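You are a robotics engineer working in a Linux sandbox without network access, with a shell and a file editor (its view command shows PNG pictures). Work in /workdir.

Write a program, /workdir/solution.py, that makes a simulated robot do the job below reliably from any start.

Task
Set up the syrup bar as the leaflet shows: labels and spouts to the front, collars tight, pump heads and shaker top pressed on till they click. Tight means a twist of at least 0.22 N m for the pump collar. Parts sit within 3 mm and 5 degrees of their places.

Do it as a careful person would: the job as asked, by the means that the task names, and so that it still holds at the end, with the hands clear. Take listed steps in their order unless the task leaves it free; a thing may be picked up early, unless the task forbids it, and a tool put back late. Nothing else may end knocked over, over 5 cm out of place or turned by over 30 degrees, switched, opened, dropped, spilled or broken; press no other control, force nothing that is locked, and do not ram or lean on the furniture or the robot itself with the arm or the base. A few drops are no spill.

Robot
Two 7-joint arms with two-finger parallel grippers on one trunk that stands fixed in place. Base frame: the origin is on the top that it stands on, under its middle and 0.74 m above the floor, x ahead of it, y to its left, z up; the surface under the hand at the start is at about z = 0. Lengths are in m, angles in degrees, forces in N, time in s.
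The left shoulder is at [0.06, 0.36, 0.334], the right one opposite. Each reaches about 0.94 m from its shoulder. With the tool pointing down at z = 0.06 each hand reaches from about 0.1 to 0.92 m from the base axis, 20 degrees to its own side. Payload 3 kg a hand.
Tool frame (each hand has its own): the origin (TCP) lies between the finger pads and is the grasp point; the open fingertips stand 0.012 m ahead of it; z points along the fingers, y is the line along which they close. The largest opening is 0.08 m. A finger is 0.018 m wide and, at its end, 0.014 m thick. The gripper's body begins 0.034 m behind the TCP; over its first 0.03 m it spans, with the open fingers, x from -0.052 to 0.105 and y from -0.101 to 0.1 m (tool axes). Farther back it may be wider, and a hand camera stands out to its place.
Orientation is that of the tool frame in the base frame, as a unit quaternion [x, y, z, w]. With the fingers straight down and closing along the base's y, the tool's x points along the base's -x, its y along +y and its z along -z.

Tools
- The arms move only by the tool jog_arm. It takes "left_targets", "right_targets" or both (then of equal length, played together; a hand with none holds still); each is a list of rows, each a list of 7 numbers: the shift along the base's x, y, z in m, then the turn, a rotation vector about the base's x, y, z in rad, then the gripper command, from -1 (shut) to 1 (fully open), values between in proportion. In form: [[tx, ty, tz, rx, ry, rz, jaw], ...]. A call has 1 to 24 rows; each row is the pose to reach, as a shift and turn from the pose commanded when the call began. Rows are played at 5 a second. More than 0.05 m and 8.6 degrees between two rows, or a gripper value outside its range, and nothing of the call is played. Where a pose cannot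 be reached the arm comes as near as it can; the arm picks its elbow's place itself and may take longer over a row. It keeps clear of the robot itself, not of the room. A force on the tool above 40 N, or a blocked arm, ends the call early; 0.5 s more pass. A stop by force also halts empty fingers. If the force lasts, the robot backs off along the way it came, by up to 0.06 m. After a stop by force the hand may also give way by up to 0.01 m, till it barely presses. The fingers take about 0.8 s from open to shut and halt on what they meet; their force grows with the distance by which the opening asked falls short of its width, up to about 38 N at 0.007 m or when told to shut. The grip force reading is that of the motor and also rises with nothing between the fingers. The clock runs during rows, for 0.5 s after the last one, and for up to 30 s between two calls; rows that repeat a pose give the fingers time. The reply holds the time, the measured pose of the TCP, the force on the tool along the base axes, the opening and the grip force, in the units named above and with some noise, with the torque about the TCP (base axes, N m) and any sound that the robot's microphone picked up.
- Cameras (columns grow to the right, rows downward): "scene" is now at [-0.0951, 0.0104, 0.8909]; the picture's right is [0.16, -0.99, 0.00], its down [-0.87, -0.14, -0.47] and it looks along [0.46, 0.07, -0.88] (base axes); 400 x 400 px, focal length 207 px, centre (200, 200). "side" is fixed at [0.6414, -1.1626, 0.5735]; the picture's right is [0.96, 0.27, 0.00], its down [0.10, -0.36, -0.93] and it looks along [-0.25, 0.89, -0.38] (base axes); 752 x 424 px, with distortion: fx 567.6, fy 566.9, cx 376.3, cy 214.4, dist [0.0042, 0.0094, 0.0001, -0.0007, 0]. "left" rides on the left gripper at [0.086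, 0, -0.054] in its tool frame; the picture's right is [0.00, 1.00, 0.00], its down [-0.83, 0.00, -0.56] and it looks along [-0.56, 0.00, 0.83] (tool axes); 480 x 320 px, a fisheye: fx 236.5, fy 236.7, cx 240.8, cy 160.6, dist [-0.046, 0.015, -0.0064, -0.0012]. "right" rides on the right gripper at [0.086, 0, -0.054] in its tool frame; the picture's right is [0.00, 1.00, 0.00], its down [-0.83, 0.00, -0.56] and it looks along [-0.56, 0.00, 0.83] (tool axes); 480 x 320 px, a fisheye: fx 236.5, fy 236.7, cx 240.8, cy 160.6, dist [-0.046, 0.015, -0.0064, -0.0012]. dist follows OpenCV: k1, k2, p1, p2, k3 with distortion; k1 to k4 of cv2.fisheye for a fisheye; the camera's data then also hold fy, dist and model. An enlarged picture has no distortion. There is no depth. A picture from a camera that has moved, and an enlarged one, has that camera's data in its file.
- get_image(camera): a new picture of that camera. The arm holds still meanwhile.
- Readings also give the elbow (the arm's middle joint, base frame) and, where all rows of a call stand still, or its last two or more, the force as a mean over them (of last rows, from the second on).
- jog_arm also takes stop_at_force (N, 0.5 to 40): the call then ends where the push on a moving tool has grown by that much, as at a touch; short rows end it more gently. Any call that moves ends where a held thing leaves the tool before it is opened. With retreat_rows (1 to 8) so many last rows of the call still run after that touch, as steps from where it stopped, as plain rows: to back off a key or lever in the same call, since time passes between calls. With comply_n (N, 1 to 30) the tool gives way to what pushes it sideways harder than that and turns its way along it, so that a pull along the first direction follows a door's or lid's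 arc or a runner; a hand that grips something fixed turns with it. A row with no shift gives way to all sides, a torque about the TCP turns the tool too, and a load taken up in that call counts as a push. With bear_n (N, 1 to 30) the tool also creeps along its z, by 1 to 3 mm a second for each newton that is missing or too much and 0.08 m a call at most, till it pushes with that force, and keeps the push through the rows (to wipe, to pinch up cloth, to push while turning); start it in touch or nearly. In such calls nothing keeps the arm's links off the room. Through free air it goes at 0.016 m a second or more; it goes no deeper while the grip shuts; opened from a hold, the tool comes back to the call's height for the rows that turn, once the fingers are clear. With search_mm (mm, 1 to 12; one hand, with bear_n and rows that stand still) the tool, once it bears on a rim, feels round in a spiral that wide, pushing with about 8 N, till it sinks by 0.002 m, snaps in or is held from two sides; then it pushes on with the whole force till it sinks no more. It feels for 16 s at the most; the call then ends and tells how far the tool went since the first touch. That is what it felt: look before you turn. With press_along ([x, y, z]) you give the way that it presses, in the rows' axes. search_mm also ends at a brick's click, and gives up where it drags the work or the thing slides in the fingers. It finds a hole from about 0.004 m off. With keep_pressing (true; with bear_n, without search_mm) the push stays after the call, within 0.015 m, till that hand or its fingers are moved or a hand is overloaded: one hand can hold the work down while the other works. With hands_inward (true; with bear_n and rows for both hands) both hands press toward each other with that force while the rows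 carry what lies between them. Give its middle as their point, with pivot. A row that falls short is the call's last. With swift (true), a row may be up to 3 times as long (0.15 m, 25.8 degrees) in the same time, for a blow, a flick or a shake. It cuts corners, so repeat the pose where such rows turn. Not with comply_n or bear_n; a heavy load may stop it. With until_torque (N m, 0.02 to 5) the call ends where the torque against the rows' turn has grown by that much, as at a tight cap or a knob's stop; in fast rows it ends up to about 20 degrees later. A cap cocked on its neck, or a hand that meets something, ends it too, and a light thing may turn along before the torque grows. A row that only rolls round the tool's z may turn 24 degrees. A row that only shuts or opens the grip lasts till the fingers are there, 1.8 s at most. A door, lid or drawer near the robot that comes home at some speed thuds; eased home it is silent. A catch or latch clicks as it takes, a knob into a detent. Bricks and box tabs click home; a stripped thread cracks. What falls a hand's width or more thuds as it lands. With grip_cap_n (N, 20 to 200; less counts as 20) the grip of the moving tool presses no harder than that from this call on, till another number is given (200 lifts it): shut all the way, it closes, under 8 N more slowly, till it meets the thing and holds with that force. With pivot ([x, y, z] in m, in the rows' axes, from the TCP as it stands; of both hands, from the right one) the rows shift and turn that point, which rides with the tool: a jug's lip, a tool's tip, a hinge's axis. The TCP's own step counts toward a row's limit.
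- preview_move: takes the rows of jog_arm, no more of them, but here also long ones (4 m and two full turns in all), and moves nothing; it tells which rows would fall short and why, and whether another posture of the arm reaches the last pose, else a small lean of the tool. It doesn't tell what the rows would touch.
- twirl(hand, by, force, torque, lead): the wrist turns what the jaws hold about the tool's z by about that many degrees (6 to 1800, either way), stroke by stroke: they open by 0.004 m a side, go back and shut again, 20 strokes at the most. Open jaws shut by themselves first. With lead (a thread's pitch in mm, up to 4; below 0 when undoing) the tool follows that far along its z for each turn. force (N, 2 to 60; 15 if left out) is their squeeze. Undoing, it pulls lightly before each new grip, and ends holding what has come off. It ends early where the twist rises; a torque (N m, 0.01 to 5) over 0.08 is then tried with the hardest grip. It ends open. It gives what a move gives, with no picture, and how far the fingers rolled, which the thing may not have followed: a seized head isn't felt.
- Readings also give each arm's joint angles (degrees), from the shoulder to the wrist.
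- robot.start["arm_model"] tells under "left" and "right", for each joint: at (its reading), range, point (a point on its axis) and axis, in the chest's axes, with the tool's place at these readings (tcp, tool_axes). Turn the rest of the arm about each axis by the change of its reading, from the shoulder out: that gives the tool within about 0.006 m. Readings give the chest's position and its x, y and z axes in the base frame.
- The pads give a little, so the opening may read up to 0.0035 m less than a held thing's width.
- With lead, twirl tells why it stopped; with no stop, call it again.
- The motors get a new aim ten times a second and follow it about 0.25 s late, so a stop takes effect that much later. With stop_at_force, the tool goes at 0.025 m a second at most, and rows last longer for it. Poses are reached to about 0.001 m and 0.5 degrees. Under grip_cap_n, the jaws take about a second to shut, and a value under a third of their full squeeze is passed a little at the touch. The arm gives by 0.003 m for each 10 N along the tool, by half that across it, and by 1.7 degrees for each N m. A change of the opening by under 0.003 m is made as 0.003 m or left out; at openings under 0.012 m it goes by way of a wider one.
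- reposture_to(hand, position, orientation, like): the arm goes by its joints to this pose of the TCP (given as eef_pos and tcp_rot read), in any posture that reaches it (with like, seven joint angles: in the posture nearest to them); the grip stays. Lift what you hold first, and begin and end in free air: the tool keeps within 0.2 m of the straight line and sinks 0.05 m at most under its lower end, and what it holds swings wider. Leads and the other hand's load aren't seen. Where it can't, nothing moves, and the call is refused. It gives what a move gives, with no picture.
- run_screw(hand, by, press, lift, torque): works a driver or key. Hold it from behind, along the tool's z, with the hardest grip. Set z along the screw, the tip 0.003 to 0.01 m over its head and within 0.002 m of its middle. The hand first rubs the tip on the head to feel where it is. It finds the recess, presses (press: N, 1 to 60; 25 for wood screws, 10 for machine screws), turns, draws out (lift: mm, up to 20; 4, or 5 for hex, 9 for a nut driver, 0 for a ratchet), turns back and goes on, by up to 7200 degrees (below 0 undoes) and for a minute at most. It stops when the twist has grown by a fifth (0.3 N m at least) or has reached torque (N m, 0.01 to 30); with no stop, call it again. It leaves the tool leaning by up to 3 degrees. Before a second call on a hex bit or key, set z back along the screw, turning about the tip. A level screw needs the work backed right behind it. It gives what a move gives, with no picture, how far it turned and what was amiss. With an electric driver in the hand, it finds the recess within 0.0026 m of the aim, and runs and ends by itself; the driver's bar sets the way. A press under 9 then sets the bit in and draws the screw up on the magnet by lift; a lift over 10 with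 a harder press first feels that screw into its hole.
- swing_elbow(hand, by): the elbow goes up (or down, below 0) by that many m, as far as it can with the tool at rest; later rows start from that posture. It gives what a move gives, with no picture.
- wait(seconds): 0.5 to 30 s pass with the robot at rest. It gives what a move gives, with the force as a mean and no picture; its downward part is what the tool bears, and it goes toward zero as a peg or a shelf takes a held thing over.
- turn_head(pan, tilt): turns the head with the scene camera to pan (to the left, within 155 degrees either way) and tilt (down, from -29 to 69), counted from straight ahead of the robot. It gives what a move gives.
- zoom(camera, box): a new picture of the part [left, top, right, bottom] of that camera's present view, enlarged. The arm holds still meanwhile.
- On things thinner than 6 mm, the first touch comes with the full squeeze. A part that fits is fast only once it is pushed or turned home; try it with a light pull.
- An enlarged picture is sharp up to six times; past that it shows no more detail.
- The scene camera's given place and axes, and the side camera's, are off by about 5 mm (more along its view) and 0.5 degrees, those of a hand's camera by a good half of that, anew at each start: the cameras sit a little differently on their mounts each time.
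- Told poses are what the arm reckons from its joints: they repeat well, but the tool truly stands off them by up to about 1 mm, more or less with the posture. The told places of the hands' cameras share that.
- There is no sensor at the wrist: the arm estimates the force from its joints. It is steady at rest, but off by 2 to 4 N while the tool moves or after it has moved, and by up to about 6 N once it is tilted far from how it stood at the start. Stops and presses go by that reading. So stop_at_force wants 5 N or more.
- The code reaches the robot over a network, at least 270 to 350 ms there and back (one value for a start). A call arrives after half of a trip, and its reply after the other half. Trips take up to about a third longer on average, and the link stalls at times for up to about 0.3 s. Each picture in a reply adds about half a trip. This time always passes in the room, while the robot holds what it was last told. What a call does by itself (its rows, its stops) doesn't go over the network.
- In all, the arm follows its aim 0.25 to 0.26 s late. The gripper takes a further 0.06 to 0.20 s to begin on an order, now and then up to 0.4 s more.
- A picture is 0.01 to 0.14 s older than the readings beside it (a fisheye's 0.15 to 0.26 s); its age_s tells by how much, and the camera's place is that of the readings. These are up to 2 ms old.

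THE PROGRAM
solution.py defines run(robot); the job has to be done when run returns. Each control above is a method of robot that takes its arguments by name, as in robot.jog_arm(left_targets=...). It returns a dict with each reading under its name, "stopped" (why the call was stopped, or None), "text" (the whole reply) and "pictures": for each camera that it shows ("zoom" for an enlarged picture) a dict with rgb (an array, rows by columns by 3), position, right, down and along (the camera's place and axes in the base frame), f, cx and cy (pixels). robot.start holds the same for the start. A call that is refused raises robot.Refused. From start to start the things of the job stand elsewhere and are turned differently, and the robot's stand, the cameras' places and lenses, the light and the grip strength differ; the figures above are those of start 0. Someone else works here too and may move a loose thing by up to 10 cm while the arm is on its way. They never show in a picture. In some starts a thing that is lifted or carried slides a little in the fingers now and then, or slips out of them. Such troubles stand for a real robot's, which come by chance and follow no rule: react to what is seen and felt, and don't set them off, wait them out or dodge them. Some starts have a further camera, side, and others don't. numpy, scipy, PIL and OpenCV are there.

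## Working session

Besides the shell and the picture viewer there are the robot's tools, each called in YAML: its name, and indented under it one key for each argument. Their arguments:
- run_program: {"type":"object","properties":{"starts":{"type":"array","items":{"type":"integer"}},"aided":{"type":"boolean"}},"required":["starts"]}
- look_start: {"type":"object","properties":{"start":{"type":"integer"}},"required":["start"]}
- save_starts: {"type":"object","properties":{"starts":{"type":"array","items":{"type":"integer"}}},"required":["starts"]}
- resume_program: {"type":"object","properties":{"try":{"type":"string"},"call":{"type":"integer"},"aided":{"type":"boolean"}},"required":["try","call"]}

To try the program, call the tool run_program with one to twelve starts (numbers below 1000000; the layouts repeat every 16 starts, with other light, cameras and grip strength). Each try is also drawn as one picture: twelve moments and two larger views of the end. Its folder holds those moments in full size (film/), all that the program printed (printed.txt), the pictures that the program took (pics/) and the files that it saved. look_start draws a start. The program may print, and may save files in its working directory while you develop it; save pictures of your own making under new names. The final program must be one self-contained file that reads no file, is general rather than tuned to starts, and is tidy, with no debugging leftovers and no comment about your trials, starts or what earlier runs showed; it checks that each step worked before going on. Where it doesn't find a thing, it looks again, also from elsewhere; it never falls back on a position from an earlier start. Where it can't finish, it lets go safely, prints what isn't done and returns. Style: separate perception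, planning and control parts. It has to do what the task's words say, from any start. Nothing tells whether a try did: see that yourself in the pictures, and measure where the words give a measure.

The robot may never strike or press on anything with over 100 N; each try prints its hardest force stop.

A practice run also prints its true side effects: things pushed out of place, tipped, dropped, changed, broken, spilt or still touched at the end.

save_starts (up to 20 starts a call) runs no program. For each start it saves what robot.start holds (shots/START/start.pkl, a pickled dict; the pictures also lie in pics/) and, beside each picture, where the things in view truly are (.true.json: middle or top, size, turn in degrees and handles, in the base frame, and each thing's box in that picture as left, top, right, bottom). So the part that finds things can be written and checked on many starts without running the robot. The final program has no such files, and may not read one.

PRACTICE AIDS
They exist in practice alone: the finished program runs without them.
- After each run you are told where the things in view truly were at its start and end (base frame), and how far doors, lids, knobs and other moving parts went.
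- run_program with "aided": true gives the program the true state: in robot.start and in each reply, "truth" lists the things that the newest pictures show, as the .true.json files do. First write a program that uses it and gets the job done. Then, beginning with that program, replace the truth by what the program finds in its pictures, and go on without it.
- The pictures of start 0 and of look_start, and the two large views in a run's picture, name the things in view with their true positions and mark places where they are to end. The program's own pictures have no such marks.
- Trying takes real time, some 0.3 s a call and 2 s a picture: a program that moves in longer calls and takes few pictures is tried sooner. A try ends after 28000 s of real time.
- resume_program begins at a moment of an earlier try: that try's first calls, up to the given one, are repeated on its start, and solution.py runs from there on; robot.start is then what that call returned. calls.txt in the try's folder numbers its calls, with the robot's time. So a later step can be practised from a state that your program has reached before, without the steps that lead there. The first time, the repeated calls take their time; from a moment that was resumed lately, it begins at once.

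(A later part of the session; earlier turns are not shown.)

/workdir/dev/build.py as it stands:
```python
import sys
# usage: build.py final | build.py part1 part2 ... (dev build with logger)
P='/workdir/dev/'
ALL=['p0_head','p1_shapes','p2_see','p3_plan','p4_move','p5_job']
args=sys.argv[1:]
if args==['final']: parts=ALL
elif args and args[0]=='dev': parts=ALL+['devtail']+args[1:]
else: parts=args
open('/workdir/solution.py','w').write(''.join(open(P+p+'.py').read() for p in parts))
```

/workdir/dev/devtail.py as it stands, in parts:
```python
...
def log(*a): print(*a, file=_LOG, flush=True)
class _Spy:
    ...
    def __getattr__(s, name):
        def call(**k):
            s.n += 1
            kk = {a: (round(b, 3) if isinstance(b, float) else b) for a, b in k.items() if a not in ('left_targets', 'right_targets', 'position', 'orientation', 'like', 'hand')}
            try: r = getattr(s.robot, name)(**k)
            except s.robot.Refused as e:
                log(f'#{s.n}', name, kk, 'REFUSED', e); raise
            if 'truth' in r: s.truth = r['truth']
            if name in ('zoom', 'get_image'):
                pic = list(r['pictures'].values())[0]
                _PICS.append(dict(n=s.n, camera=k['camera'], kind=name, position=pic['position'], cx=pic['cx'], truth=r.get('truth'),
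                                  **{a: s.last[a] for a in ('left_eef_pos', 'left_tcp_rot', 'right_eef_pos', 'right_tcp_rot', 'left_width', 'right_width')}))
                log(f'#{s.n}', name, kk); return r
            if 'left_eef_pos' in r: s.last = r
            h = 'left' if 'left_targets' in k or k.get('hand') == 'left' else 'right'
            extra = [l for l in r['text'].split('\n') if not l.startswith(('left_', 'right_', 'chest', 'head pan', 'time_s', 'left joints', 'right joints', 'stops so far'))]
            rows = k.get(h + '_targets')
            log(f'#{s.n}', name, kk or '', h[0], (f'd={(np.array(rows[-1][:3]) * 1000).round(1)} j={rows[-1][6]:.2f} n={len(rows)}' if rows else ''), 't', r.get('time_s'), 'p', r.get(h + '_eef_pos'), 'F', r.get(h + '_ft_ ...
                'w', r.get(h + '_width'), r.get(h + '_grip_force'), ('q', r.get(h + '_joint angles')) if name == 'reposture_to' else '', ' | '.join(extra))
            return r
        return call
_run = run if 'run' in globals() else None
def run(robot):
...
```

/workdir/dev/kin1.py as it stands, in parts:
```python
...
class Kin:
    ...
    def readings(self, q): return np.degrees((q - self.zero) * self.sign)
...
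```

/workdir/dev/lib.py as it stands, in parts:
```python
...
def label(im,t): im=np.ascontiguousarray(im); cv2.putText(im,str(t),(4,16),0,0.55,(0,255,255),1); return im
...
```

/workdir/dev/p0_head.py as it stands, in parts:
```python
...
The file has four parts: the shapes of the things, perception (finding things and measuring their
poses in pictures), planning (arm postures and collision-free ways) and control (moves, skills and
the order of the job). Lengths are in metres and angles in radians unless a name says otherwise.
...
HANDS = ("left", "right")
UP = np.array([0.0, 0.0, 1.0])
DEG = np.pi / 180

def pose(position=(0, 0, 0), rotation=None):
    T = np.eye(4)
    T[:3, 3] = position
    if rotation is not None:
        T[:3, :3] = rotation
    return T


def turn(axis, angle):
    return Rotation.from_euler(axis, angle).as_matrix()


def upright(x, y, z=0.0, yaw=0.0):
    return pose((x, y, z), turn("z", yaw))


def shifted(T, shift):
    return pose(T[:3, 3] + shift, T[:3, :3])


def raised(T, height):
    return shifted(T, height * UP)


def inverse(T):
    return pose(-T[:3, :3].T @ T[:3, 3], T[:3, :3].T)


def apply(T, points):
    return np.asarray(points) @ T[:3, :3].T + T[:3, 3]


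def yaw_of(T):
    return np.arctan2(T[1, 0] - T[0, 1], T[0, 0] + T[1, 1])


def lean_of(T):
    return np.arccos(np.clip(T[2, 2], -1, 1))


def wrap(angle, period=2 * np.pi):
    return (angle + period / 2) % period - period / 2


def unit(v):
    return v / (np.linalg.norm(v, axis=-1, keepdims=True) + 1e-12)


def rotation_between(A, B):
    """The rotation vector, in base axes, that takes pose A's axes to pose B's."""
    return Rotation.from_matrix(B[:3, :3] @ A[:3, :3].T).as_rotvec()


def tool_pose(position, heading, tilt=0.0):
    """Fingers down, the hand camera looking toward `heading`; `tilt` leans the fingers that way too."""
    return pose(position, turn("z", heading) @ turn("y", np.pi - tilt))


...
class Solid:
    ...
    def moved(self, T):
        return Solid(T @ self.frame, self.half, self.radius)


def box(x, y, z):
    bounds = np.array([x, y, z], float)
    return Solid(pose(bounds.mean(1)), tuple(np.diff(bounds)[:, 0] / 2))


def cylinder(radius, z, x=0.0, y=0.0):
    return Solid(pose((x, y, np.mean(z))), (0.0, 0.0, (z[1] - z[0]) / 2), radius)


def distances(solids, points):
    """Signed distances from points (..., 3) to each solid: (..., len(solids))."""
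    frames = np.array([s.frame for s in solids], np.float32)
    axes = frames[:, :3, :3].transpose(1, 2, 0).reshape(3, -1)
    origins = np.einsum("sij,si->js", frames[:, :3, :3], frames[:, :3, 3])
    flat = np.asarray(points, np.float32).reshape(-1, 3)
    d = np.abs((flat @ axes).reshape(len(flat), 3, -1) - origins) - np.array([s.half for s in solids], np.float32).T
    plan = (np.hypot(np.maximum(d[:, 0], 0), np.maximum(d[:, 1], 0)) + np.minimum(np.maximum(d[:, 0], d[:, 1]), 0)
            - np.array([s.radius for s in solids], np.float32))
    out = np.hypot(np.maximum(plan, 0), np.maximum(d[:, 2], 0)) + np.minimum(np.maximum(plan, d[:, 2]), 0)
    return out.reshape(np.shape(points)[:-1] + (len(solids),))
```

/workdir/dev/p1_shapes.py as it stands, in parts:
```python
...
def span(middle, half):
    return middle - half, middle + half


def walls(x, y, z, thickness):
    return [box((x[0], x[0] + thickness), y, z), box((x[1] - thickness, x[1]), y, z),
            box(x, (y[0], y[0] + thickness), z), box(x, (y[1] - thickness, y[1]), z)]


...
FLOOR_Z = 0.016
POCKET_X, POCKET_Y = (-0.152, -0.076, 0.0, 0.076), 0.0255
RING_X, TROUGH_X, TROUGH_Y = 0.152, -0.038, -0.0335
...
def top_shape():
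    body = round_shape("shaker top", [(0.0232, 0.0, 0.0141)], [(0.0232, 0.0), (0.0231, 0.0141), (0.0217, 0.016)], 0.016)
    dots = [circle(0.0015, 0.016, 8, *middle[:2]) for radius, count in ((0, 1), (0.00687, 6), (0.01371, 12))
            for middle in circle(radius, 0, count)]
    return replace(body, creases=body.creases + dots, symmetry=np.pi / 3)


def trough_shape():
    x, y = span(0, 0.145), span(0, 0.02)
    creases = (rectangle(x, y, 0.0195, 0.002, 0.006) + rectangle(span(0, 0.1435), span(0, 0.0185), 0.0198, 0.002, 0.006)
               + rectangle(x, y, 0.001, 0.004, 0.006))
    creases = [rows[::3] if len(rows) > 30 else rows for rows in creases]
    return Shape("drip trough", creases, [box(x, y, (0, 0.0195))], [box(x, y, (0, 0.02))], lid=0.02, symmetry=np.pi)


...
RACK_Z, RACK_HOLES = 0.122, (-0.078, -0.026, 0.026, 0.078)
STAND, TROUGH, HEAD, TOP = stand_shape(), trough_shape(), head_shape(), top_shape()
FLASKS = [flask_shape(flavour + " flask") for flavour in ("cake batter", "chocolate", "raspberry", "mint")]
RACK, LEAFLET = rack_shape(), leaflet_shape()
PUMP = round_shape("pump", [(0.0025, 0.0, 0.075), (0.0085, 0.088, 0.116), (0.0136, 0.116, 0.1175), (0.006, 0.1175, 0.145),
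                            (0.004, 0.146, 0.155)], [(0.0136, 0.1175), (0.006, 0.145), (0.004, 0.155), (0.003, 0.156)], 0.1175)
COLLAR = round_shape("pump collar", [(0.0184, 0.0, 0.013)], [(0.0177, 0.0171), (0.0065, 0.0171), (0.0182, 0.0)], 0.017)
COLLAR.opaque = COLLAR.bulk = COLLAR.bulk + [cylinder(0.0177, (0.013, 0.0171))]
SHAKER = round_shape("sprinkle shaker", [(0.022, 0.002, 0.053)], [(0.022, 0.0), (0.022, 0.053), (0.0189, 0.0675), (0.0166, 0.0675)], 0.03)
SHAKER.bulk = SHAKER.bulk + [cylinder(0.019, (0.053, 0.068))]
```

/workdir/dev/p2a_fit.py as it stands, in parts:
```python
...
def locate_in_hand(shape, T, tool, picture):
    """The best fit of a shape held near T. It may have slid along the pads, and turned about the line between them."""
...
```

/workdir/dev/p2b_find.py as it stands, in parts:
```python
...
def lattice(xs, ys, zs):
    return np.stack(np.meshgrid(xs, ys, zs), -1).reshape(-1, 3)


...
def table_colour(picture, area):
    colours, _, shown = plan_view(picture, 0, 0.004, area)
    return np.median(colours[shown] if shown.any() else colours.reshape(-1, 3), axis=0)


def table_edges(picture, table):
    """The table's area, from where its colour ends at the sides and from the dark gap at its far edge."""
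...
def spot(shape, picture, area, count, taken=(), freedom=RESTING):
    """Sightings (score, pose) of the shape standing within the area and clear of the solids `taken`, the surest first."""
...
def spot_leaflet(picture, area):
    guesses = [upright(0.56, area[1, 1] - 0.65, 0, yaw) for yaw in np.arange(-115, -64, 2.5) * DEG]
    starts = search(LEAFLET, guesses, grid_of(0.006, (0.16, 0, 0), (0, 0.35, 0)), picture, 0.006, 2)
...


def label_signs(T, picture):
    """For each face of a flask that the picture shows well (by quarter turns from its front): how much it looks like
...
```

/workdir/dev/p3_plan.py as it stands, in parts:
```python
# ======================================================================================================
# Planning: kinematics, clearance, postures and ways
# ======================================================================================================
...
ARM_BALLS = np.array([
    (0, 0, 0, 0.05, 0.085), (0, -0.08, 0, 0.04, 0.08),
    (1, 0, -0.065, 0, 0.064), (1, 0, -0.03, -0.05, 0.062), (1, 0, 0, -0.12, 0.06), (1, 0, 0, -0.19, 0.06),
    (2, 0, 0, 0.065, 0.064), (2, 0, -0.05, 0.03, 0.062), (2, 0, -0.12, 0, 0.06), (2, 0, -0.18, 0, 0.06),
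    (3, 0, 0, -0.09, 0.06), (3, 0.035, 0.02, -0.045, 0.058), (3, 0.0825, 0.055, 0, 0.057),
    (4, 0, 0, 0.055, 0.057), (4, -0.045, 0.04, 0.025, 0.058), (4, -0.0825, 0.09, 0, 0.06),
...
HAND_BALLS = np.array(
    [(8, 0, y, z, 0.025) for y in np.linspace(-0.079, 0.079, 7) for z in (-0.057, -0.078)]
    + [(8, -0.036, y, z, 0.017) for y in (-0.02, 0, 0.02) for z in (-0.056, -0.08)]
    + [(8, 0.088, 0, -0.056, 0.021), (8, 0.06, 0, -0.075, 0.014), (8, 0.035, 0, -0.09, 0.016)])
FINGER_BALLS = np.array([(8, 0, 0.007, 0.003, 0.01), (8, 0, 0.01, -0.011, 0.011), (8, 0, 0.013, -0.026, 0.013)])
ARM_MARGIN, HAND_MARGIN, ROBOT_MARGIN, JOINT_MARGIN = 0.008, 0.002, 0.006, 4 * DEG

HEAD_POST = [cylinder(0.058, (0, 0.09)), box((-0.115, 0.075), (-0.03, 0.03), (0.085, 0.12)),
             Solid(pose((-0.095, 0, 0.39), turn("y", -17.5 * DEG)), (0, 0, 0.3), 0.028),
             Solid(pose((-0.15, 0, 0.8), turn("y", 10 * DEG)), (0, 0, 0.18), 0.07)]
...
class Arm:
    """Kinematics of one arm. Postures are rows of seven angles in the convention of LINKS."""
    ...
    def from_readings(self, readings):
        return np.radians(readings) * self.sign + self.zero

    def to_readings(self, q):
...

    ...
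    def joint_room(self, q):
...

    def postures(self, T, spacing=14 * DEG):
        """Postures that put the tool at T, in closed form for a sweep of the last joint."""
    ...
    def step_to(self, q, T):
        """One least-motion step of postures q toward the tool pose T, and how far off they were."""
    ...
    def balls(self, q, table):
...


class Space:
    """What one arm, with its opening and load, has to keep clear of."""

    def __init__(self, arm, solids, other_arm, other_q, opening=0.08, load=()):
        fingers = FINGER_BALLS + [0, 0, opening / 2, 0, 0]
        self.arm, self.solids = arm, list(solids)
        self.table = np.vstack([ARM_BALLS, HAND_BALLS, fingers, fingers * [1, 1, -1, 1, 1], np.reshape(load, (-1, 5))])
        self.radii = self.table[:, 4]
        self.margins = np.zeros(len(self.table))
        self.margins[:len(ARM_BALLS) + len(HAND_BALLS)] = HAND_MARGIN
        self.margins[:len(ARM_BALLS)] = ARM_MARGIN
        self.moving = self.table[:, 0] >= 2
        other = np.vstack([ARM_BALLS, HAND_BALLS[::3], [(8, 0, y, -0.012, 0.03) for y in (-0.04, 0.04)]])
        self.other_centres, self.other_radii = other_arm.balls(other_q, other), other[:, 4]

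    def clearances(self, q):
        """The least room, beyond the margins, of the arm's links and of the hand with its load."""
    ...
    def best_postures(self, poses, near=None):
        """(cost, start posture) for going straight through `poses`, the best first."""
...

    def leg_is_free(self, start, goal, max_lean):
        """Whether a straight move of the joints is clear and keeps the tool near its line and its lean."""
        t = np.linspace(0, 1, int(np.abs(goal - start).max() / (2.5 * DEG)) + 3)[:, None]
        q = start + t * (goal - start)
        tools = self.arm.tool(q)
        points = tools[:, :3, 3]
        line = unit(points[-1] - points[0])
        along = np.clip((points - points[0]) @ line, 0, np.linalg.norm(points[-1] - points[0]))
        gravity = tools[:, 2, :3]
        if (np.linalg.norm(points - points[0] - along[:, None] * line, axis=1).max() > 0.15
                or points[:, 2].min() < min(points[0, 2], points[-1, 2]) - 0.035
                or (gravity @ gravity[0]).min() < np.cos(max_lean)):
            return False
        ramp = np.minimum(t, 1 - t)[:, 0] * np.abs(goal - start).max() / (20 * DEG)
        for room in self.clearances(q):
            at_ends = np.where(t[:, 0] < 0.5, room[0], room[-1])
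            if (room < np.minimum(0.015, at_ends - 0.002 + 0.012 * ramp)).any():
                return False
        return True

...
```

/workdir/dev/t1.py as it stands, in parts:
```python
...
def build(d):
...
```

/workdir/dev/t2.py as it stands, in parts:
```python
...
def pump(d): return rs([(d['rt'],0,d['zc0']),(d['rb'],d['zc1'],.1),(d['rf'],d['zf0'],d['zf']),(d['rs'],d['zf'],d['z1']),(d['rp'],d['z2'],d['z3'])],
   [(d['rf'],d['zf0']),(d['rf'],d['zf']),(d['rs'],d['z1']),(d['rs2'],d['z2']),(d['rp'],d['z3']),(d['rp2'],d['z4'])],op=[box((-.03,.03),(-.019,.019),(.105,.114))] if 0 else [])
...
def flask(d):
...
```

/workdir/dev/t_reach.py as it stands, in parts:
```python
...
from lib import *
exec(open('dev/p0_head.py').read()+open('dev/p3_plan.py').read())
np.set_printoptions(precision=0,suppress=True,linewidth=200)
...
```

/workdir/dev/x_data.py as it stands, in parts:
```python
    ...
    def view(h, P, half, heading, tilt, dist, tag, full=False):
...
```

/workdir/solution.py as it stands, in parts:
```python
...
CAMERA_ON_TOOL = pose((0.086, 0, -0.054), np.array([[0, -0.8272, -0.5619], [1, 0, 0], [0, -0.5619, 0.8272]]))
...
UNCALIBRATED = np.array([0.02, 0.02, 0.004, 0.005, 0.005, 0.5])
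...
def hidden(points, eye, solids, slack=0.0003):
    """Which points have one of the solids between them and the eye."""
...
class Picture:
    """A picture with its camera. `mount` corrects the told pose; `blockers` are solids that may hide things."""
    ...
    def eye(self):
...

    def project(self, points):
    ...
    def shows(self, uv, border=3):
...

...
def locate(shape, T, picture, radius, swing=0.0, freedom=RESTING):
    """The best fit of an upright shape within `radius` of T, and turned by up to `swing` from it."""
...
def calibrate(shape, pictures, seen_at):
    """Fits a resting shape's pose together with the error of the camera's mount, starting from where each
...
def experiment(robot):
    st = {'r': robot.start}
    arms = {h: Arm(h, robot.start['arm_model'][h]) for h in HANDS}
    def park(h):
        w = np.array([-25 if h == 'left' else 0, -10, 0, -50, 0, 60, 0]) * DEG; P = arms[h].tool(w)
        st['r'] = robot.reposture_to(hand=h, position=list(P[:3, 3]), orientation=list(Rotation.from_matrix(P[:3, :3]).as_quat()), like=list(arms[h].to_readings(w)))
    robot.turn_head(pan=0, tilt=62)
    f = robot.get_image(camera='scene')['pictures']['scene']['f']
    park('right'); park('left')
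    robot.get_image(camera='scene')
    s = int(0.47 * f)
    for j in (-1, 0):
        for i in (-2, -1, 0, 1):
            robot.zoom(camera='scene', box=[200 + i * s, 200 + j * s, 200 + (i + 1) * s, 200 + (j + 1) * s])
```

```bash
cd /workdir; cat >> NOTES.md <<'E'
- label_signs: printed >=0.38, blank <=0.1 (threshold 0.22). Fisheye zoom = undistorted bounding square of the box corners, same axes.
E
python3 - <<'E'
s=open('dev/p3_plan.py').read()
s=s.replace("# Planning: kinematics, clearance, postures and ways","# Planning, part 1: kinematics, clearance, postures and ways")
i=s.index('    def leg_is_free')
s=s[:i]+'''    def leg_is_free(self, start, goal, margin):
        """Whether a straight move of the joints is clear and keeps the tool near its line and its lean."""
        t = np.linspace(0, 1, int(np.abs(goal - start).max() / (2.5 * DEG)) + 3)[:, None]
        q = start + t * (goal - start)
        tools = self.arm.tool(q)
        points = tools[:, :3, 3]
        line = unit(points[-1] - points[0])
        along = np.clip((points - points[0]) @ line, 0, np.linalg.norm(points[-1] - points[0]))
        gravity = tools[:, 2, :3]
        if (np.linalg.norm(points - points[0] - along[:, None] * line, axis=1).max() > 0.15
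                or points[:, 2].min() < min(points[0, 2], points[-1, 2]) - 0.035
                or (gravity @ gravity[0]).min() < np.cos(self.max_lean)):
            return False
        ramp = np.minimum(t, 1 - t)[:, 0] * np.abs(goal - start).max() / (20 * DEG)
        for room, wanted, gain in zip(self.clearances(q), (0.015, margin), (0.008, margin)):
            at_ends = np.where(t[:, 0] < 0.5, room[0], room[-1])
            if (room < np.minimum(wanted, at_ends - 0.002 + gain * ramp)).any():
                return False
        return True

    def _middle(self, start, goal, rise):
        """A posture half way, with the tool at the ends' height plus `rise`."""
        q = (start + goal) / 2
        A, B = self.arm.tool(np.array([start, goal]))
        for _ in range(8):
            T = self.arm.tool(q)
            if self.max_lean < np.pi / 2:
                T[:3, :3] = Rotation.from_rotvec(np.cross(T[:3, :3] @ A[2, :3], UP)).as_matrix() @ T[:3, :3]
            T[2, 3] += np.clip((A[2, 3] + B[2, 3]) / 2 + rise - T[2, 3], -0.05, 0.05)
            q = self.arm.step_to(q, T)[0]
        return q

    def _split(self, start, goal, margin, depth):
        if self.leg_is_free(start, goal, margin):
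            return [goal]
        for rise in (0.0, 0.06, 0.14) if depth else ():
            middle = self._middle(start, goal, rise)
            if self.arm.joint_room(middle) > JOINT_MARGIN and min(self.clearances(middle)) > 0.015:
                first = self._split(start, middle, margin, depth - 1)
                second = first and self._split(middle, goal, margin, depth - 1)
                if second:
                    return first + second
        return None

    def _above(self, q):
        """The posture q, and those that a free move straight up from it leads to."""
        found = [q]
        for rise in (0.06, 0.13, 0.2):
            T = self.arm.tool(q)
            trail, keeps_up = self.arm.follow(q[None], [T, raised(T, rise)])
            if keeps_up[0] and self.arm.joint_room(trail[-1, 0]) > JOINT_MARGIN and self.leg_is_free(q, trail[-1, 0], 0.0):
                found.append(trail[-1, 0])
        return found

    def _stopovers(self, start, goal):
        """Postures in free air ahead of the arm, by how short a detour they make."""
        A = self.arm.tool(start)
        lean = turn("z", np.pi - np.arctan2(A[0, 1], -A[1, 1])) @ A[:3, :3] if self.max_lean < np.pi / 2 else turn("y", np.pi)
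        stops = np.concatenate([self.arm.postures(pose((x, y, z), turn("z", heading) @ lean), 40 * DEG)
                                for x, y in self.arm.base[:2, 3] * [[1, 0.9], [1, 0.4], [1, -0.1]] + [[0.4, 0], [0.34, 0], [0.24, 0]]
                                for z in (0.38, 0.52) for heading in np.arange(0, 360, 60) * DEG])
        stops = stops[np.minimum(*self.clearances(stops)) > 0.03]
        return stops[np.argsort(np.linalg.norm(stops - start, axis=1) + np.linalg.norm(stops - goal, axis=1))]

    def way(self, start, goal):
        """Postures to pass through from start to goal by straight moves of the joints, or None."""
        if self.leg_is_free(start, goal, WIDE_BERTH):
            return [goal]
        starts, goals = self._above(start), self._above(goal)
        pairs = sorted(np.ndindex(len(starts), len(goals)), key=sum)
        for margin, depth in ((WIDE_BERTH, 0), (WIDE_BERTH, 1), (NARROW_BERTH, 2)):
            for i, j in pairs if depth == 0 else pairs[::max(1, len(pairs) - 1)]:
                legs = self._split(starts[i], goals[j], margin, depth)
                if legs:
                    return [starts[i]] * (i > 0) + legs + [goal] * (j > 0)
        for stop in self._stopovers(start, goal)[:12]:
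            first, second = (next((legs + [end] * (q is not end) for q in above[::max(1, len(above) - 1)]
                                   if (legs := self._split(stop, q, NARROW_BERTH, 2))), None)
                             for end, above in ((start, starts), (goal, goals)))
            if first and second:
                return first[-2::-1] + [stop] + second
        return None
'''
s=s.replace('''    def __init__(self, arm, solids, other_arm, other_q, opening=0.08, load=()):''','''    def __init__(self, arm, solids, other_arm, other_q, opening=0.08, load=(), max_lean=np.pi):''')
s=s.replace("self.arm, self.solids = arm, list(solids)","self.arm, self.solids, self.max_lean = arm, list(solids), max_lean")
s=s.replace('"""What one arm, with its opening and load, has to keep clear of."""','"""What one arm, with its opening and load, has to keep clear of, and how far the load may lean on its way."""')
s=s.replace("0.008, 0.002, 0.006, 4 * DEG\n","0.008, 0.002, 0.006, 4 * DEG\nWIDE_BERTH, NARROW_BERTH = 0.035, 0.015\n")
open('dev/p3_plan.py','w').write(s)
s=open('dev/p1_shapes.py').read()
s=s.replace('''[box(x, y, (0, 0.0195))], [box(x, y, (0, 0.02))], lid''','''[box(x, y, (0, 0.0195))], walls(x, y, (0, 0.02), 0.0015), lid''')
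open('dev/p1_shapes.py','w').write(s)
s=open('dev/p0_head.py').read()
s=s.replace('''UP = np.array''','''OTHER = {"left": "right", "right": "left"}
UP = np.array''')
s=s.replace('''def pose(position''','''class Trouble(Exception):
    """A step did not go as it should."""


def pose(position''',1)
s=s.replace('''def inverse(T):''','''def backed(T, distance):
    return shifted(T, -distance * T[:3, 2])


def inverse(T):''')
s=s.replace('''def tool_pose(''','''def apart(A, B):
    return np.linalg.norm(A[:2, 3] - B[:2, 3])


def tool_pose(''')
s=s.replace('''def distances(solids''','''def moved(solids, T):
    return [solid.moved(T) for solid in solids]


def distances(solids''')
open('dev/p0_head.py','w').write(s)
E
cat > dev/p3b_grasp.py <<'E'


# ======================================================================================================
# Planning, part 2: the room, the places of the parts, and which hand takes what and how
# ======================================================================================================

STANDOFF = 0.07
SPINS = np.arange(0, 360, 30) * DEG
TILTS = np.array([0, -15, 15, -30, 30, -45]) * DEG
PARKS = {hand: [np.array([swing, -10, 0, -50, 0, 60, 0]) * DEG for swing in swings]
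         for hand, swings in (("left", (-25, -30, 15)), ("right", (0, 30, -15)))}


@dataclass(eq=False)
class Thing:
    """`signs` tells for the faces of a flask seen so far how much each looks like its label."""
    shape: Shape
    pose: np.ndarray
    signs: dict = field(default_factory=dict)
    placed: bool = False


class Room:
    """The table's area between the walls, the things on it, and the height up to which unknown things may stand."""

    def __init__(self):
        self.area, self.things, self.unknown_height = WHOLE_AREA.copy(), [], 0.0

    def bulk(self, without=()):
        return [solid for thing in self.things if thing not in without for solid in moved(thing.shape.bulk, thing.pose)]

    def blockers(self, without=()):
        return [solid for thing in self.things if thing not in without for solid in moved(thing.shape.opaque, thing.pose)]

    def solids(self, without=()):
        far, left = self.area[:, 1]
        return [box((-1, 2), (-2, 2), (-1, self.unknown_height)), box((far, 2), (-2, 2), (-1, 3)),
                box((-1, 2), (left, 2), (-1, 3))] + self.bulk(without)

    def all(self, shape):
        return [thing for thing in self.things if thing.shape is shape]


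@dataclass(eq=False)
class Site:
    """The place of a part: `seat` in the frame of the part at the site `base`. It meets that part `entry` above its
    seat, and both are measured with it held at each of the heights `looks`."""
    name: str
    shape: Shape
    base: "Site" = None
    seat: tuple = (0, 0, 0)
    entry: float = 0.0
    looks: tuple = ()
    thing: Thing = None

    @property
    def stand(self):
        return self.base.stand if self.base else self.thing

    @property
    def pose(self):
        return upright(*apply(self.base.thing.pose, self.seat), yaw_of(self.stand.pose))


def leaflet_steps(stand):
    """The sites in the order of the leaflet."""
    base = Site("stand", STAND, thing=stand)
    trough = Site("drip trough", TROUGH, base, (TROUGH_X, TROUGH_Y, FLOOR_Z), 0.006, (0.035, 0.01))
    flasks = [Site(shape.name, shape, base, (x, POCKET_Y, FLOOR_Z), 0.028, (0.058, 0.033)) for shape, x in zip(FLASKS, POCKET_X)]
    pumps = [Site(f"pump of the {flask.name}", PUMP, flask, (0, 0, 0.019), 0.028, (0.145, 0.048)) for flask in flasks]
    collars = [Site(f"collar of the {pump.base.name}", COLLAR, pump, (0, 0, 0.1025), 0.029, (0.088,)) for pump in pumps]
    heads = [Site(f"head of the {pump.base.name}", HEAD, pump, (0, 0, 0.145), 0.011, (0.045,)) for pump in pumps]
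    shaker = Site("sprinkle shaker", SHAKER, base, (RING_X, POCKET_Y, FLOOR_Z), 0.02, (0.05,))
    return [trough, *flasks, *pumps, *collars, *heads, shaker, Site("shaker top", TOP, shaker, (0, 0, 0.0535), 0.014, (0.05,))]


@dataclass
class Hold:
    """How a shape is gripped. The fingertips reach down to `floor` in its frame, at `y`, where it is `width` wide.
    The hand may have any of the `headings` on it, and it is the same after any of the turns `spins`. It is clear
    of its old place after rising by `lift`, and may lean by `max_lean` on its way."""
    floor: float
    width: float
    opening: float
    headings: tuple = (0.0,)
    spins: tuple = tuple(SPINS)
    y: float = 0.0
    lift: float = 0.04
    max_lean: float = 30 * DEG

    @property
    def round(self):
        return len(self.spins) > 2

    def grips(self, tilt):
        """Poses of the tool in the thing's frame."""
        height = self.floor + 0.012 * np.cos(tilt) + 0.009 * abs(np.sin(tilt))
        return [tool_pose((0, self.y, height), heading, tilt) for heading in self.headings]


HOLDS = {
    TROUGH: Hold(0.008, 0.0015, 0.018, (0.0, np.pi), (0.0, np.pi), y=-0.0192, lift=0.06),
    PUMP: Hold(0.1195, 0.012, 0.03, lift=0.14),
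    COLLAR: Hold(0.01, 0.0368, 0.054),
    HEAD: Hold(0.002, 0.028, 0.046, (np.pi / 2, -np.pi / 2), (0.0,)),
    SHAKER: Hold(0.042, 0.044, 0.062, max_lean=12 * DEG),
    TOP: Hold(0.002, 0.0464, 0.064),
    **{flask: Hold(0.116, 0.028, 0.05, tuple(SPINS), (0.0,), lift=0.06, max_lean=10 * DEG) for flask in FLASKS}}


def load_balls(shape, held):
    """Balls on the tool that cover a shape held at this pose in the tool's frame."""
    rows = []
    for solid in moved(shape.bulk, held):
        half = np.add(solid.half, (solid.radius, solid.radius, 0))
        axis = half.argmax()
        radius = max(0.008, solid.radius if solid.radius and axis == 2 else np.linalg.norm(np.delete(half, axis)))
        end = max(0.0, half[axis] - 0.6 * radius)
        rows += [(8, *apply(solid.frame, along * np.eye(3)[axis]), radius) for along in np.linspace(-end, end, int(1.5 * end / radius) + 2)]
    return np.array(rows)


def view_pose(point, heading, tilt, distance):
    """The tool pose from which the hand camera looks straight at the point."""
    tool = tool_pose((0, 0, 0), heading, tilt)
    return shifted(tool, point - apply(tool @ CAMERA_ON_TOOL, distance * UP))


@dataclass
class Reach:
    """A hand goes along `path` from `posture`, while the other arm rests at `park`."""
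    cost: float
    hand: str
    path: list
    posture: np.ndarray
    park: np.ndarray


class Planner:
    """Chooses hands, grips and postures. `body` tells how the arms stand now."""

    def __init__(self, body, room):
        self.body, self.room = body, room

    def space(self, hand, other_posture, without=(), **load):
        arms = self.body.arms
        return Space(arms[hand], self.room.solids(without), arms[OTHER[hand]], other_posture, **load)

    def reaches(self, hand, paths, opening=0.08, without=(), near=None):
        """The ways of going along any of the paths, the best first."""
        near = self.body.posture(hand) if near is None else near
        crowded = apart(paths[0][0], self.body.arms[OTHER[hand]].base) < 0.35
        found = []
        for rank, park in enumerate(PARKS[OTHER[hand]][:3 if crowded else 1]):
            space = self.space(hand, park, without, opening=opening)
            found += [Reach(cost + 0.5 * (rank > 0), hand, path, q, park) for path in paths for cost, q in space.best_postures(path, near)[:2]]
            if any(reach.cost < 3 for reach in found):
                break
        return sorted(found, key=lambda reach: reach.cost)

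    def change_cost(self, hand):
        """What it costs to use this hand if the other one has to be parked first."""
        return 0.8 * all(np.abs(self.body.posture(OTHER[hand]) - park).max() > 6 * DEG for park in PARKS[OTHER[hand]])

    def views(self, point, headings, distance, hands=HANDS, without=(), tilts=TILTS[:4]):
        """Reaches from which a hand camera has a free view of the point, the best first."""
        found, blockers = [], self.room.blockers(without)
        for tilt in tilts:
            if any(reach.cost < 1.5 + 3 * abs(tilt) for reach in found):
                continue
            tools = [view_pose(point, heading, tilt, distance) for heading in headings]
            paths = [[T] for T in tools if not hidden(point[None], (T @ CAMERA_ON_TOOL)[:3, 3], blockers)[0]]
            for hand in hands if paths else ():
                for reach in self.reaches(hand, paths):
                    shadow = arm_shadow(self.body.arms[hand], reach.posture, 5) + arm_shadow(self.body.arms[OTHER[hand]], reach.park)
                    if not hidden(point[None], (reach.path[0] @ CAMERA_ON_TOOL)[:3, 3], shadow)[0]:
                        found.append(replace(reach, cost=reach.cost + 3 * abs(tilt) + self.change_cost(hand)))
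        return sorted(found, key=lambda reach: reach.cost)

    def pickings(self, hand, thing, grip):
        hold = HOLDS[thing.shape]
        grasps = [thing.pose @ upright(0, 0, 0, spin) @ grip for spin in hold.spins]
        return self.reaches(hand, [[backed(T, STANDOFF), T, raised(T, hold.lift)] for T in grasps], hold.opening)

    def placings(self, hand, thing, grip, targets, height, near=None):
        hold = HOLDS[thing.shape]
        grasps = [target @ grip for target in targets]
        without = [thing] + (self.room.all(PUMP) if thing.shape is COLLAR else [])
        return self.reaches(hand, [[raised(T, height), T, backed(T, STANDOFF)] for T in grasps], hold.opening, without, near)

    def transfer(self, thing, targets, height, tilts=TILTS):
        """The best (grip, pickings) for taking the thing to one of the target poses, or None."""
        best, least = None, np.inf
        for tilt in tilts:
            for hand in sorted(HANDS, key=self.change_cost):
                for grip in HOLDS[thing.shape].grips(tilt):
                    handicap = 4 * abs(tilt) + self.change_cost(hand)
                    picks = self.pickings(hand, thing, grip) if handicap + 0.5 < least else []
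                    if picks and handicap + picks[0].cost < least:
                        places = self.placings(hand, thing, grip, targets, height, picks[0].posture)
                        if places and handicap + picks[0].cost + places[0].cost < least:
                            best, least = (grip, picks), handicap + picks[0].cost + places[0].cost
        return best

    def free_spots(self, thing):
        """Upright poses on the bare table between the arms where the thing has room, the roomiest first."""
        points = lattice(np.arange(0.18, 0.56, 0.02), np.arange(-0.34, 0.35, 0.02), [0.01])
        points = points[points[:, 1] < self.room.area[1, 1] - 0.16]
        bases = [cylinder(0.2, (0, 0.3), *arm.base[:2, 3]) for arm in self.body.arms.values()]
        room = distances(self.room.bulk([thing]) + bases, points).min(1) - thing.shape.radius
        merit = np.minimum(room, 0.07) - 0.06 * np.linalg.norm(points[:, :2] - (0.3, 0), axis=1)
        spots = []
        for k in np.argsort(-merit):
            if room[k] > 0.02 and all(np.linalg.norm(points[k, :2] - spot[:2, 3]) > 0.07 for spot in spots):
                spots.append(upright(*points[k, :2]))
        return spots
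E
cat >> dev/p3_plan.py <<'E'


def arm_shadow(arm, q, last_link=8):
    """Solids that stand for the arm, up to a link, where it hides things from a camera."""
    table = np.vstack([ARM_BALLS, HAND_BALLS[::2]])
    table = table[table[:, 0] <= last_link]
    return [cylinder(radius, span(centre[2], 0.6 * radius), *centre[:2]) for centre, radius in zip(arm.balls(q, table), table[:, 4])]
E
cat > dev/p4_move.py <<'E'


# ======================================================================================================
# Control, part 1: moves and pictures
# ======================================================================================================

class Body:
    """The arms and grippers, with their latest readings."""

    def __init__(self, robot):
        self.robot, self.readings = robot, robot.start
        self.arms = {hand: Arm(hand, robot.start["arm_model"][hand]) for hand in HANDS}
        self.jaws = {hand: 0.08 for hand in HANDS}

    def call(self, name, **arguments):
        try:
            reply = getattr(self.robot, name)(**arguments)
        except self.robot.Refused as refusal:
            raise Trouble(f"{name} was refused: {refusal}") from None
        if "left_eef_pos" in reply:
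            self.readings = reply
        return reply

    def tool(self, hand):
        return pose(self.readings[hand + "_eef_pos"], Rotation.from_quat(self.readings[hand + "_tcp_rot"]).as_matrix())

    def posture(self, hand):
        return self.arms[hand].from_readings(self.readings[hand + "_joint angles"])

    def width(self, hand):
        return self.readings[hand + "_width"]

    def jog(self, hand, steps, **options):
        """Plays rows of shifts and turns, with the jaws as they were last told."""
        rows = [[*map(float, step), self.jaws[hand] / 0.04 - 1] for step in steps]
        return self.call("jog_arm", **{hand + "_targets": rows}, **options)

    def move(self, hand, T, stride=0.02, **options):
        """Goes straight to T in rows no longer than `stride`."""
        here = self.tool(hand)
        change = np.r_[T[:3, 3] - here[:3, 3], rotation_between(here, T)]
        count = min(24, int(max(np.linalg.norm(change[:3]) / stride, np.linalg.norm(change[3:]) / (6 * DEG))) + 1)
        return self.jog(hand, np.arange(1, count + 1)[:, None] / count * change, **options)

    def settle(self, hand, T, tolerance=0.0003, angle=0.4 * DEG):
        """Goes to T through free air, and corrects till it is there."""
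        for _ in range(5):
            here = self.tool(hand)
            if np.linalg.norm(here[:3, 3] - T[:3, 3]) < tolerance and np.linalg.norm(rotation_between(here, T)) < angle:
                return
            if self.move(hand, T)["stopped"]:
                raise Trouble("the hand met something")
        if np.linalg.norm(self.tool(hand)[:3, 3] - T[:3, 3]) > 0.003:
            raise Trouble("the hand did not get to its place")

    def grip(self, hand, opening):
        if opening != self.jaws[hand]:
            self.jaws[hand] = opening
            self.jog(hand, np.zeros((1, 6)))

    def follow(self, hand, postures):
        arm = self.arms[hand]
        for q in postures:
            T = arm.tool(q)
            reply = self.call("reposture_to", hand=hand, position=T[:3, 3].tolist(), like=arm.to_readings(q).tolist(),
                              orientation=Rotation.from_matrix(T[:3, :3]).as_quat().tolist())
            if reply["stopped"]:
                raise Trouble(f"the arm stopped on its way: {reply['stopped']}")

    def shadow(self, camera):
        """Solids that stand for the parts of the robot that may be in a camera's view."""
        solids = HEAD_POST[:2] + [solid for hand in HANDS
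                                  for solid in arm_shadow(self.arms[hand], self.posture(hand), 5 if hand == camera else 8)]
        for side in (-1, 1) if camera in HANDS else ():
            inner = self.width(camera) / 2
            solids += moved([box(span(0, 0.0095), sorted((side * inner, side * (inner + 0.016))), (-0.009, 0.012)),
                             box(span(0, 0.0115), sorted((side * (inner + 0.002), side * (inner + 0.027))), (-0.04, -0.009))],
                            self.tool(camera))
        return solids


class Cameras:
    """Takes pictures, with what is known of the cameras' mounts and of what stands in their view."""

    def __init__(self, body, room):
        self.body, self.room = body, room
        self.mounts = {camera: np.eye(4) for camera in (*HANDS, "scene")}
        self.lenses = {camera: Picture(body.readings["pictures"][camera], camera) for camera in self.mounts}

    def picture(self, data, camera, without=()):
        return Picture(data, camera, self.mounts[camera], self.body.shadow(camera) + self.room.blockers(without))

    def zoom(self, camera, low, high):
        return self.body.call("zoom", camera=camera, box=[int(v) for v in (*low, *high)])["pictures"]["zoom"]

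    def overview(self):
        """The whole table in one picture, put together from enlarged tiles of the scene camera's view."""
        lens = self.lenses["scene"]
        side, middle = int(min(0.47 * lens.focal[0], lens.size[0] / 4)), lens.size // 2
        tiles = [[self.zoom("scene", middle + side * np.array([i, j]), middle + side * np.array([i + 1, j + 1]))
                  for i in range(-2, 2)] for j in (-1, 0)]
        rgb = np.vstack([np.hstack([tile["rgb"] for tile in row]) for row in tiles])
        return self.picture({**tiles[0][0], "rgb": rgb}, "scene")

    def closeup(self, hand, points, margin, without=()):
        """An enlarged picture from a hand's camera that shows the points and a margin round them."""
        lens = self.lenses[hand]
        lens.pose = self.body.tool(hand) @ CAMERA_ON_TOOL @ self.mounts[hand]
        uv = lens.project(points)
        pixels = margin * lens.focal[0] / np.linalg.norm(points - lens.eye, axis=1, keepdims=True)
        low, high = (np.clip(corner, (70, 5), lens.size - (70, 5)) for corner in ((uv - pixels).min(0), (uv + pixels).max(0)))
        spare = np.maximum(60 - (high - low), 0) / 2
        return self.picture(self.zoom(hand, np.maximum(low - spare, 0), np.minimum(high + spare, lens.size)), hand, without)
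E
cat > dev/p5_job.py <<'E'


# ======================================================================================================
# Control, part 2: getting about, and looking for things
# ======================================================================================================

INVENTORY = {RACK: 1, **{flask: 1 for flask in FLASKS}, SHAKER: 1, TROUGH: 1, COLLAR: 4, HEAD: 4, TOP: 1}
SURE, DOUBTFUL, PRINTED = 0.75, 0.42, 0.22


class Mover:
    """Takes the hands about the room, with what they carry."""

    def __init__(self, body, planner):
        self.body, self.planner = body, planner
        self.loads = {hand: None for hand in HANDS}

    def way(self, hand, goal):
        body, load = self.body, {}
        if self.loads[hand]:
            thing, held = self.loads[hand]
            load = dict(without=[thing], load=load_balls(thing.shape, held), max_lean=HOLDS[thing.shape].max_lean)
        if np.abs(body.posture(hand) - goal).max() < 1 * DEG:
            return []
        return self.planner.space(hand, body.posture(OTHER[hand]), opening=body.width(hand), **load).way(body.posture(hand), goal)

    def park(self, hand, posture=None):
        posture = PARKS[hand][0] if posture is None else posture
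        if np.abs(self.body.posture(hand) - posture).max() > 6 * DEG:
            way = self.way(hand, posture)
            if way is None:
                raise Trouble(f"there is no way to park the {hand} arm")
            self.body.follow(hand, way)

    def park_both(self):
        for hand in sorted(HANDS, key=lambda hand: self.body.tool(hand)[2, 3]):
            self.park(hand)

    def go(self, reaches):
        """Goes to the start of the first of these reaches that there is a way to, and returns it."""
        for reach in reaches[:6]:
            self.park(OTHER[reach.hand], reach.park)
            way = self.way(reach.hand, reach.posture)
            if way is not None:
                self.body.follow(reach.hand, way)
                return reach
        raise Trouble("there is no way to get there")


class Scout:
    """Finds the things, and keeps their poses in the room up to date."""

    def __init__(self, body, room, planner, mover):
        self.body, self.room, self.planner, self.mover = body, room, planner, mover
        self.cameras = Cameras(body, room)
        self.doubts = []
        self.ground = lattice(np.arange(0.04, 0.72, 0.03), np.arange(-0.8, 0.82, 0.03), [0.01])
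        self.unseen = np.ones(len(self.ground), bool)

    def explore(self):
        """Learns the room and the cameras' mounts, and finds all parts. Returns the stand."""
        body, room = self.body, self.room
        extent = body.arms["left"].balls(np.array([body.posture("left"), PARKS["left"][0]]), ARM_BALLS)[..., 1] + ARM_BALLS[:, 4]
        room.area[1, 1], room.unknown_height = extent.max() + 0.03, 0.27
        body.call("turn_head", pan=0, tilt=62)
        self.mover.park_both()
        picture = self.cameras.overview()
        self.find_furniture(picture)
        stand = self.find_stand(picture)
        room.unknown_height = 0.17
        for hand in HANDS:
            self.calibrate_hand(hand, stand)
        self.mover.park_both()
        picture = self.cameras.overview()
        picture.blockers = body.shadow("scene")
        seen = locate(STAND, stand.pose, picture, 0.025, 1 * DEG, UNCALIBRATED)
        self.cameras.mounts["scene"] = calibrate(STAND, [picture], [seen.pose], known=stand.pose)[1]
        room.things = [stand]
        self.find_furniture(picture)
        picture.blockers += room.blockers()
        self.take_stock(picture, room.area)
        self.search(INVENTORY)
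        room.unknown_height = 0.0
        return stand

    def find_furniture(self, picture):
        self.room.area = table_edges(picture, table_colour(picture, np.array([[0.1, 0.5], [-0.45, 0.4]])))
        self.room.things.append(Thing(LEAFLET, spot_leaflet(picture, self.room.area).pose))

    def find_stand(self, picture):
        sightings = spot(STAND, picture, self.room.area, 1, self.room.bulk(), UNCALIBRATED)
        if not sightings or sightings[0][0] < DOUBTFUL:
            raise Trouble("the stand is not to be seen")
        T = sightings[0][1]
        self.room.things.append(Thing(STAND, upright(*T[:2, 3], 0, yaw_of(T))))
        return self.room.things[-1]

    def calibrate_hand(self, hand, stand):
        """Learns a hand camera's mount from two opposite views of the stand."""
        pictures, fits = [], []
        for side in (0, np.pi):
            axis = yaw_of(stand.pose) + side
            point = stand.pose[:3, 3] - 0.09 * np.array([np.cos(axis), np.sin(axis), -0.2])
            self.mover.go(self.planner.views(point, axis + np.array([0, -25, 25]) * DEG, 0.28, [hand], [stand], TILTS[:2]))
            pictures.append(self.cameras.closeup(hand, point[None], 0.125, [stand]))
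            guesses = [stand.pose] if fits or hand != HANDS[0] else [stand.pose, stand.pose @ upright(0, 0, 0, np.pi)]
            fits.append(max((locate(STAND, T, pictures[-1], 0.024, 1.5 * DEG, UNCALIBRATED) for T in guesses), key=lambda fit: fit.support))
            stand.pose = upright(*fits[-1].pose[:2, 3], 0, yaw_of(fits[-1].pose))
        fit, self.cameras.mounts[hand] = calibrate(STAND, pictures, [fit.pose for fit in fits])
        stand.pose = fit.pose

    def lacking(self, shape):
        return INVENTORY[shape] - len(self.room.all(shape))

    def take_stock(self, picture, area):
        """Adds the things that are still lacking and that the picture shows within the area."""
        for shape in filter(self.lacking, INVENTORY):
            for score, T in spot(shape, picture, area, self.lacking(shape), self.room.bulk()):
                if distances(self.room.bulk(), T[:3, 3] + 0.01 * UP).min() < min(shape.radius, 0.014):
                    continue
                if score > SURE and self.lacking(shape):
                    self.add(Thing(shape, T, label_signs(T, picture) if shape in FLASKS else {}))
                    picture.blockers += moved(shape.opaque, T)
                elif score > DOUBTFUL and picture.camera == "scene":
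                    self.doubts.append((score, shape, T))
        inside = ((self.ground[:, :2] > area[:, 0]) & (self.ground[:, :2] < area[:, 1])).all(1)
        self.unseen &= ~(inside & picture.shows(picture.project(self.ground), 20) & ~hidden(self.ground, picture.eye, picture.blockers, -0.012))

    def add(self, thing):
        self.room.things.append(thing)
        if thing.shape is RACK:
            self.room.things += [Thing(PUMP, thing.pose @ upright(x, 0, 0.006)) for x in RACK_HOLES]

    def lookout(self, shapes):
        """The next point worth a close look: a doubtful sighting, else the middle of the largest patch not yet seen."""
        self.doubts = sorted((doubt for doubt in self.doubts if self.lacking(doubt[1])), key=lambda doubt: doubt[0])
        if self.doubts:
            return self.doubts.pop()[2][:3, 3] + 0.02 * UP
        left = self.room.area[1, 1]
        bases = [cylinder(0.1, (0, 0.3), *arm.base[:2, 3]) for arm in self.body.arms.values()] + HEAD_POST[:1]
        points = self.ground[self.unseen & (np.abs(self.ground[:, 1] - left + 0.65) < 0.6) & (distances(self.room.bulk() + bases, self.ground).min(1) > 0.015)]
        if not len(points):
            return None
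        worth = np.exp(-(np.linalg.norm(points[:, :2] - (0.25, left - 0.65), axis=1) / 0.45) ** 2)
        return points[((np.linalg.norm(points[:, None] - points, axis=-1) < 0.09) @ worth).argmax()]

    def search(self, shapes):
        """Looks about with the hand cameras till none of these shapes is lacking, or nothing is left to look at."""
        for _ in range(14):
            point = self.lookout(shapes) if any(map(self.lacking, shapes)) else None
            if point is None:
                return
            self.unseen &= np.linalg.norm(self.ground - point, axis=1) > 0.035
            views = self.planner.views(point, SPINS, 0.3)
            if views:
                self.look_round(self.mover.go(views).hand, point)

    def look_round(self, hand, point, reach=0.12):
        area = np.column_stack([point[:2] - reach, np.minimum(point[:2] + reach, self.room.area[:, 1])])
        self.take_stock(self.cameras.closeup(hand, point[None], reach + 0.02), area)

    def measure(self, thing, picture, radius, swing):
        """Updates the thing's pose from the picture. Returns whether it is seen there."""
        fit = locate(thing.shape, thing.pose, picture, radius, swing)
        log('   measure', thing.shape.name, round(fit.support, 2), fit.count, 'moved', (fit.pose[:3, 3] - thing.pose[:3, 3]) * 1000, round(np.degrees(wrap(yaw_of(fit.pose) - yaw_of(thing.pose))), 2), truth_error(thing.shape, fit.pose))
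        if fit.support < 0.3:
            return False
        measured = upright(*fit.pose[:2, 3], thing.pose[2, 3], yaw_of(fit.pose))
        if thing.shape is STAND:
            for part in filter(lambda part: part.placed, self.room.things):
                part.pose = measured @ inverse(thing.pose) @ part.pose
        thing.pose = measured
        if thing.shape in FLASKS:
            thing.signs = {**label_signs(measured, picture), **{k: v for k, v in thing.signs.items() if v > PRINTED}, } | {k: v for k, v in thing.signs.items() if k not in label_signs(measured, picture)}
        return True

    def inspect(self, hand, thing, radius=0.012, swing=6 * DEG):
        """Measures a thing in a close-up of its own."""
        points = apply(thing.pose, np.vstack(thing.shape.creases)[:, :3])
        if not self.measure(thing, self.cameras.closeup(hand, points, radius + 0.004, [thing]), radius, swing):
            raise Trouble(f"the {thing.shape.name} is not where it was")

    def read_label(self, flask):
        """Looks at a flask till the face with its label is known, and makes that face its front."""
        for _ in range(4):
            unseen = [quarter for quarter in range(4) if quarter not in flask.signs]
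            printed = [quarter for quarter, sign in flask.signs.items() if sign > PRINTED]
            if printed or len(unseen) == 1:
                front = max(printed, key=flask.signs.get) if printed else unseen[0]
                flask.pose = flask.pose @ upright(0, 0, 0, front * np.pi / 2)
                flask.signs = {(quarter - front) % 4: sign for quarter, sign in flask.signs.items()}
                return
            if not unseen:
                flask.signs = {}
                continue
            toward = [yaw_of(flask.pose) + (quarter + 1) * np.pi / 2 for quarter in unseen]
            point, views = flask.pose[:3, 3] + 0.06 * UP, []
            for wanted in (2, 1):
                headings = [h for h in yaw_of(flask.pose) + np.arange(8) * np.pi / 4 if (np.cos(h - np.array(toward)) > 0.5).sum() >= wanted]
                views += [replace(view, cost=view.cost - 2 * wanted) for view in self.planner.views(point, headings, 0.25, HANDS, [flask], (10 * DEG, 0.0, 25 * DEG))]
            self.inspect(self.mover.go(sorted(views, key=lambda view: view.cost)).hand, flask)
        raise Trouble(f"the label of the {flask.shape.name} is not to be seen")


# ======================================================================================================
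# Control, part 3: the job
# ======================================================================================================

class Job:
    def __init__(self, robot):
        self.body, self.room = Body(robot), Room()
        self.planner = Planner(self.body, self.room)
        self.mover = Mover(self.body, self.planner)
        self.scout = Scout(self.body, self.room, self.planner, self.mover)
        self.sites = []

    def pick(self, thing, grip, picks):
        """Takes the thing and lifts it. Returns the hand."""
        body, hold = self.body, HOLDS[thing.shape]
        body.jaws[picks[0].hand] = hold.opening
        reach, planned = self.mover.go(picks), thing.pose
        hand = reach.hand
        body.jog(hand, np.zeros((1, 6)))

        def grasp():
            if hold.round:
                return shifted(reach.path[1], thing.pose[:3, 3] - planned[:3, 3])
            return thing.pose @ inverse(planned) @ reach.path[1]

        self.scout.inspect(hand, thing)
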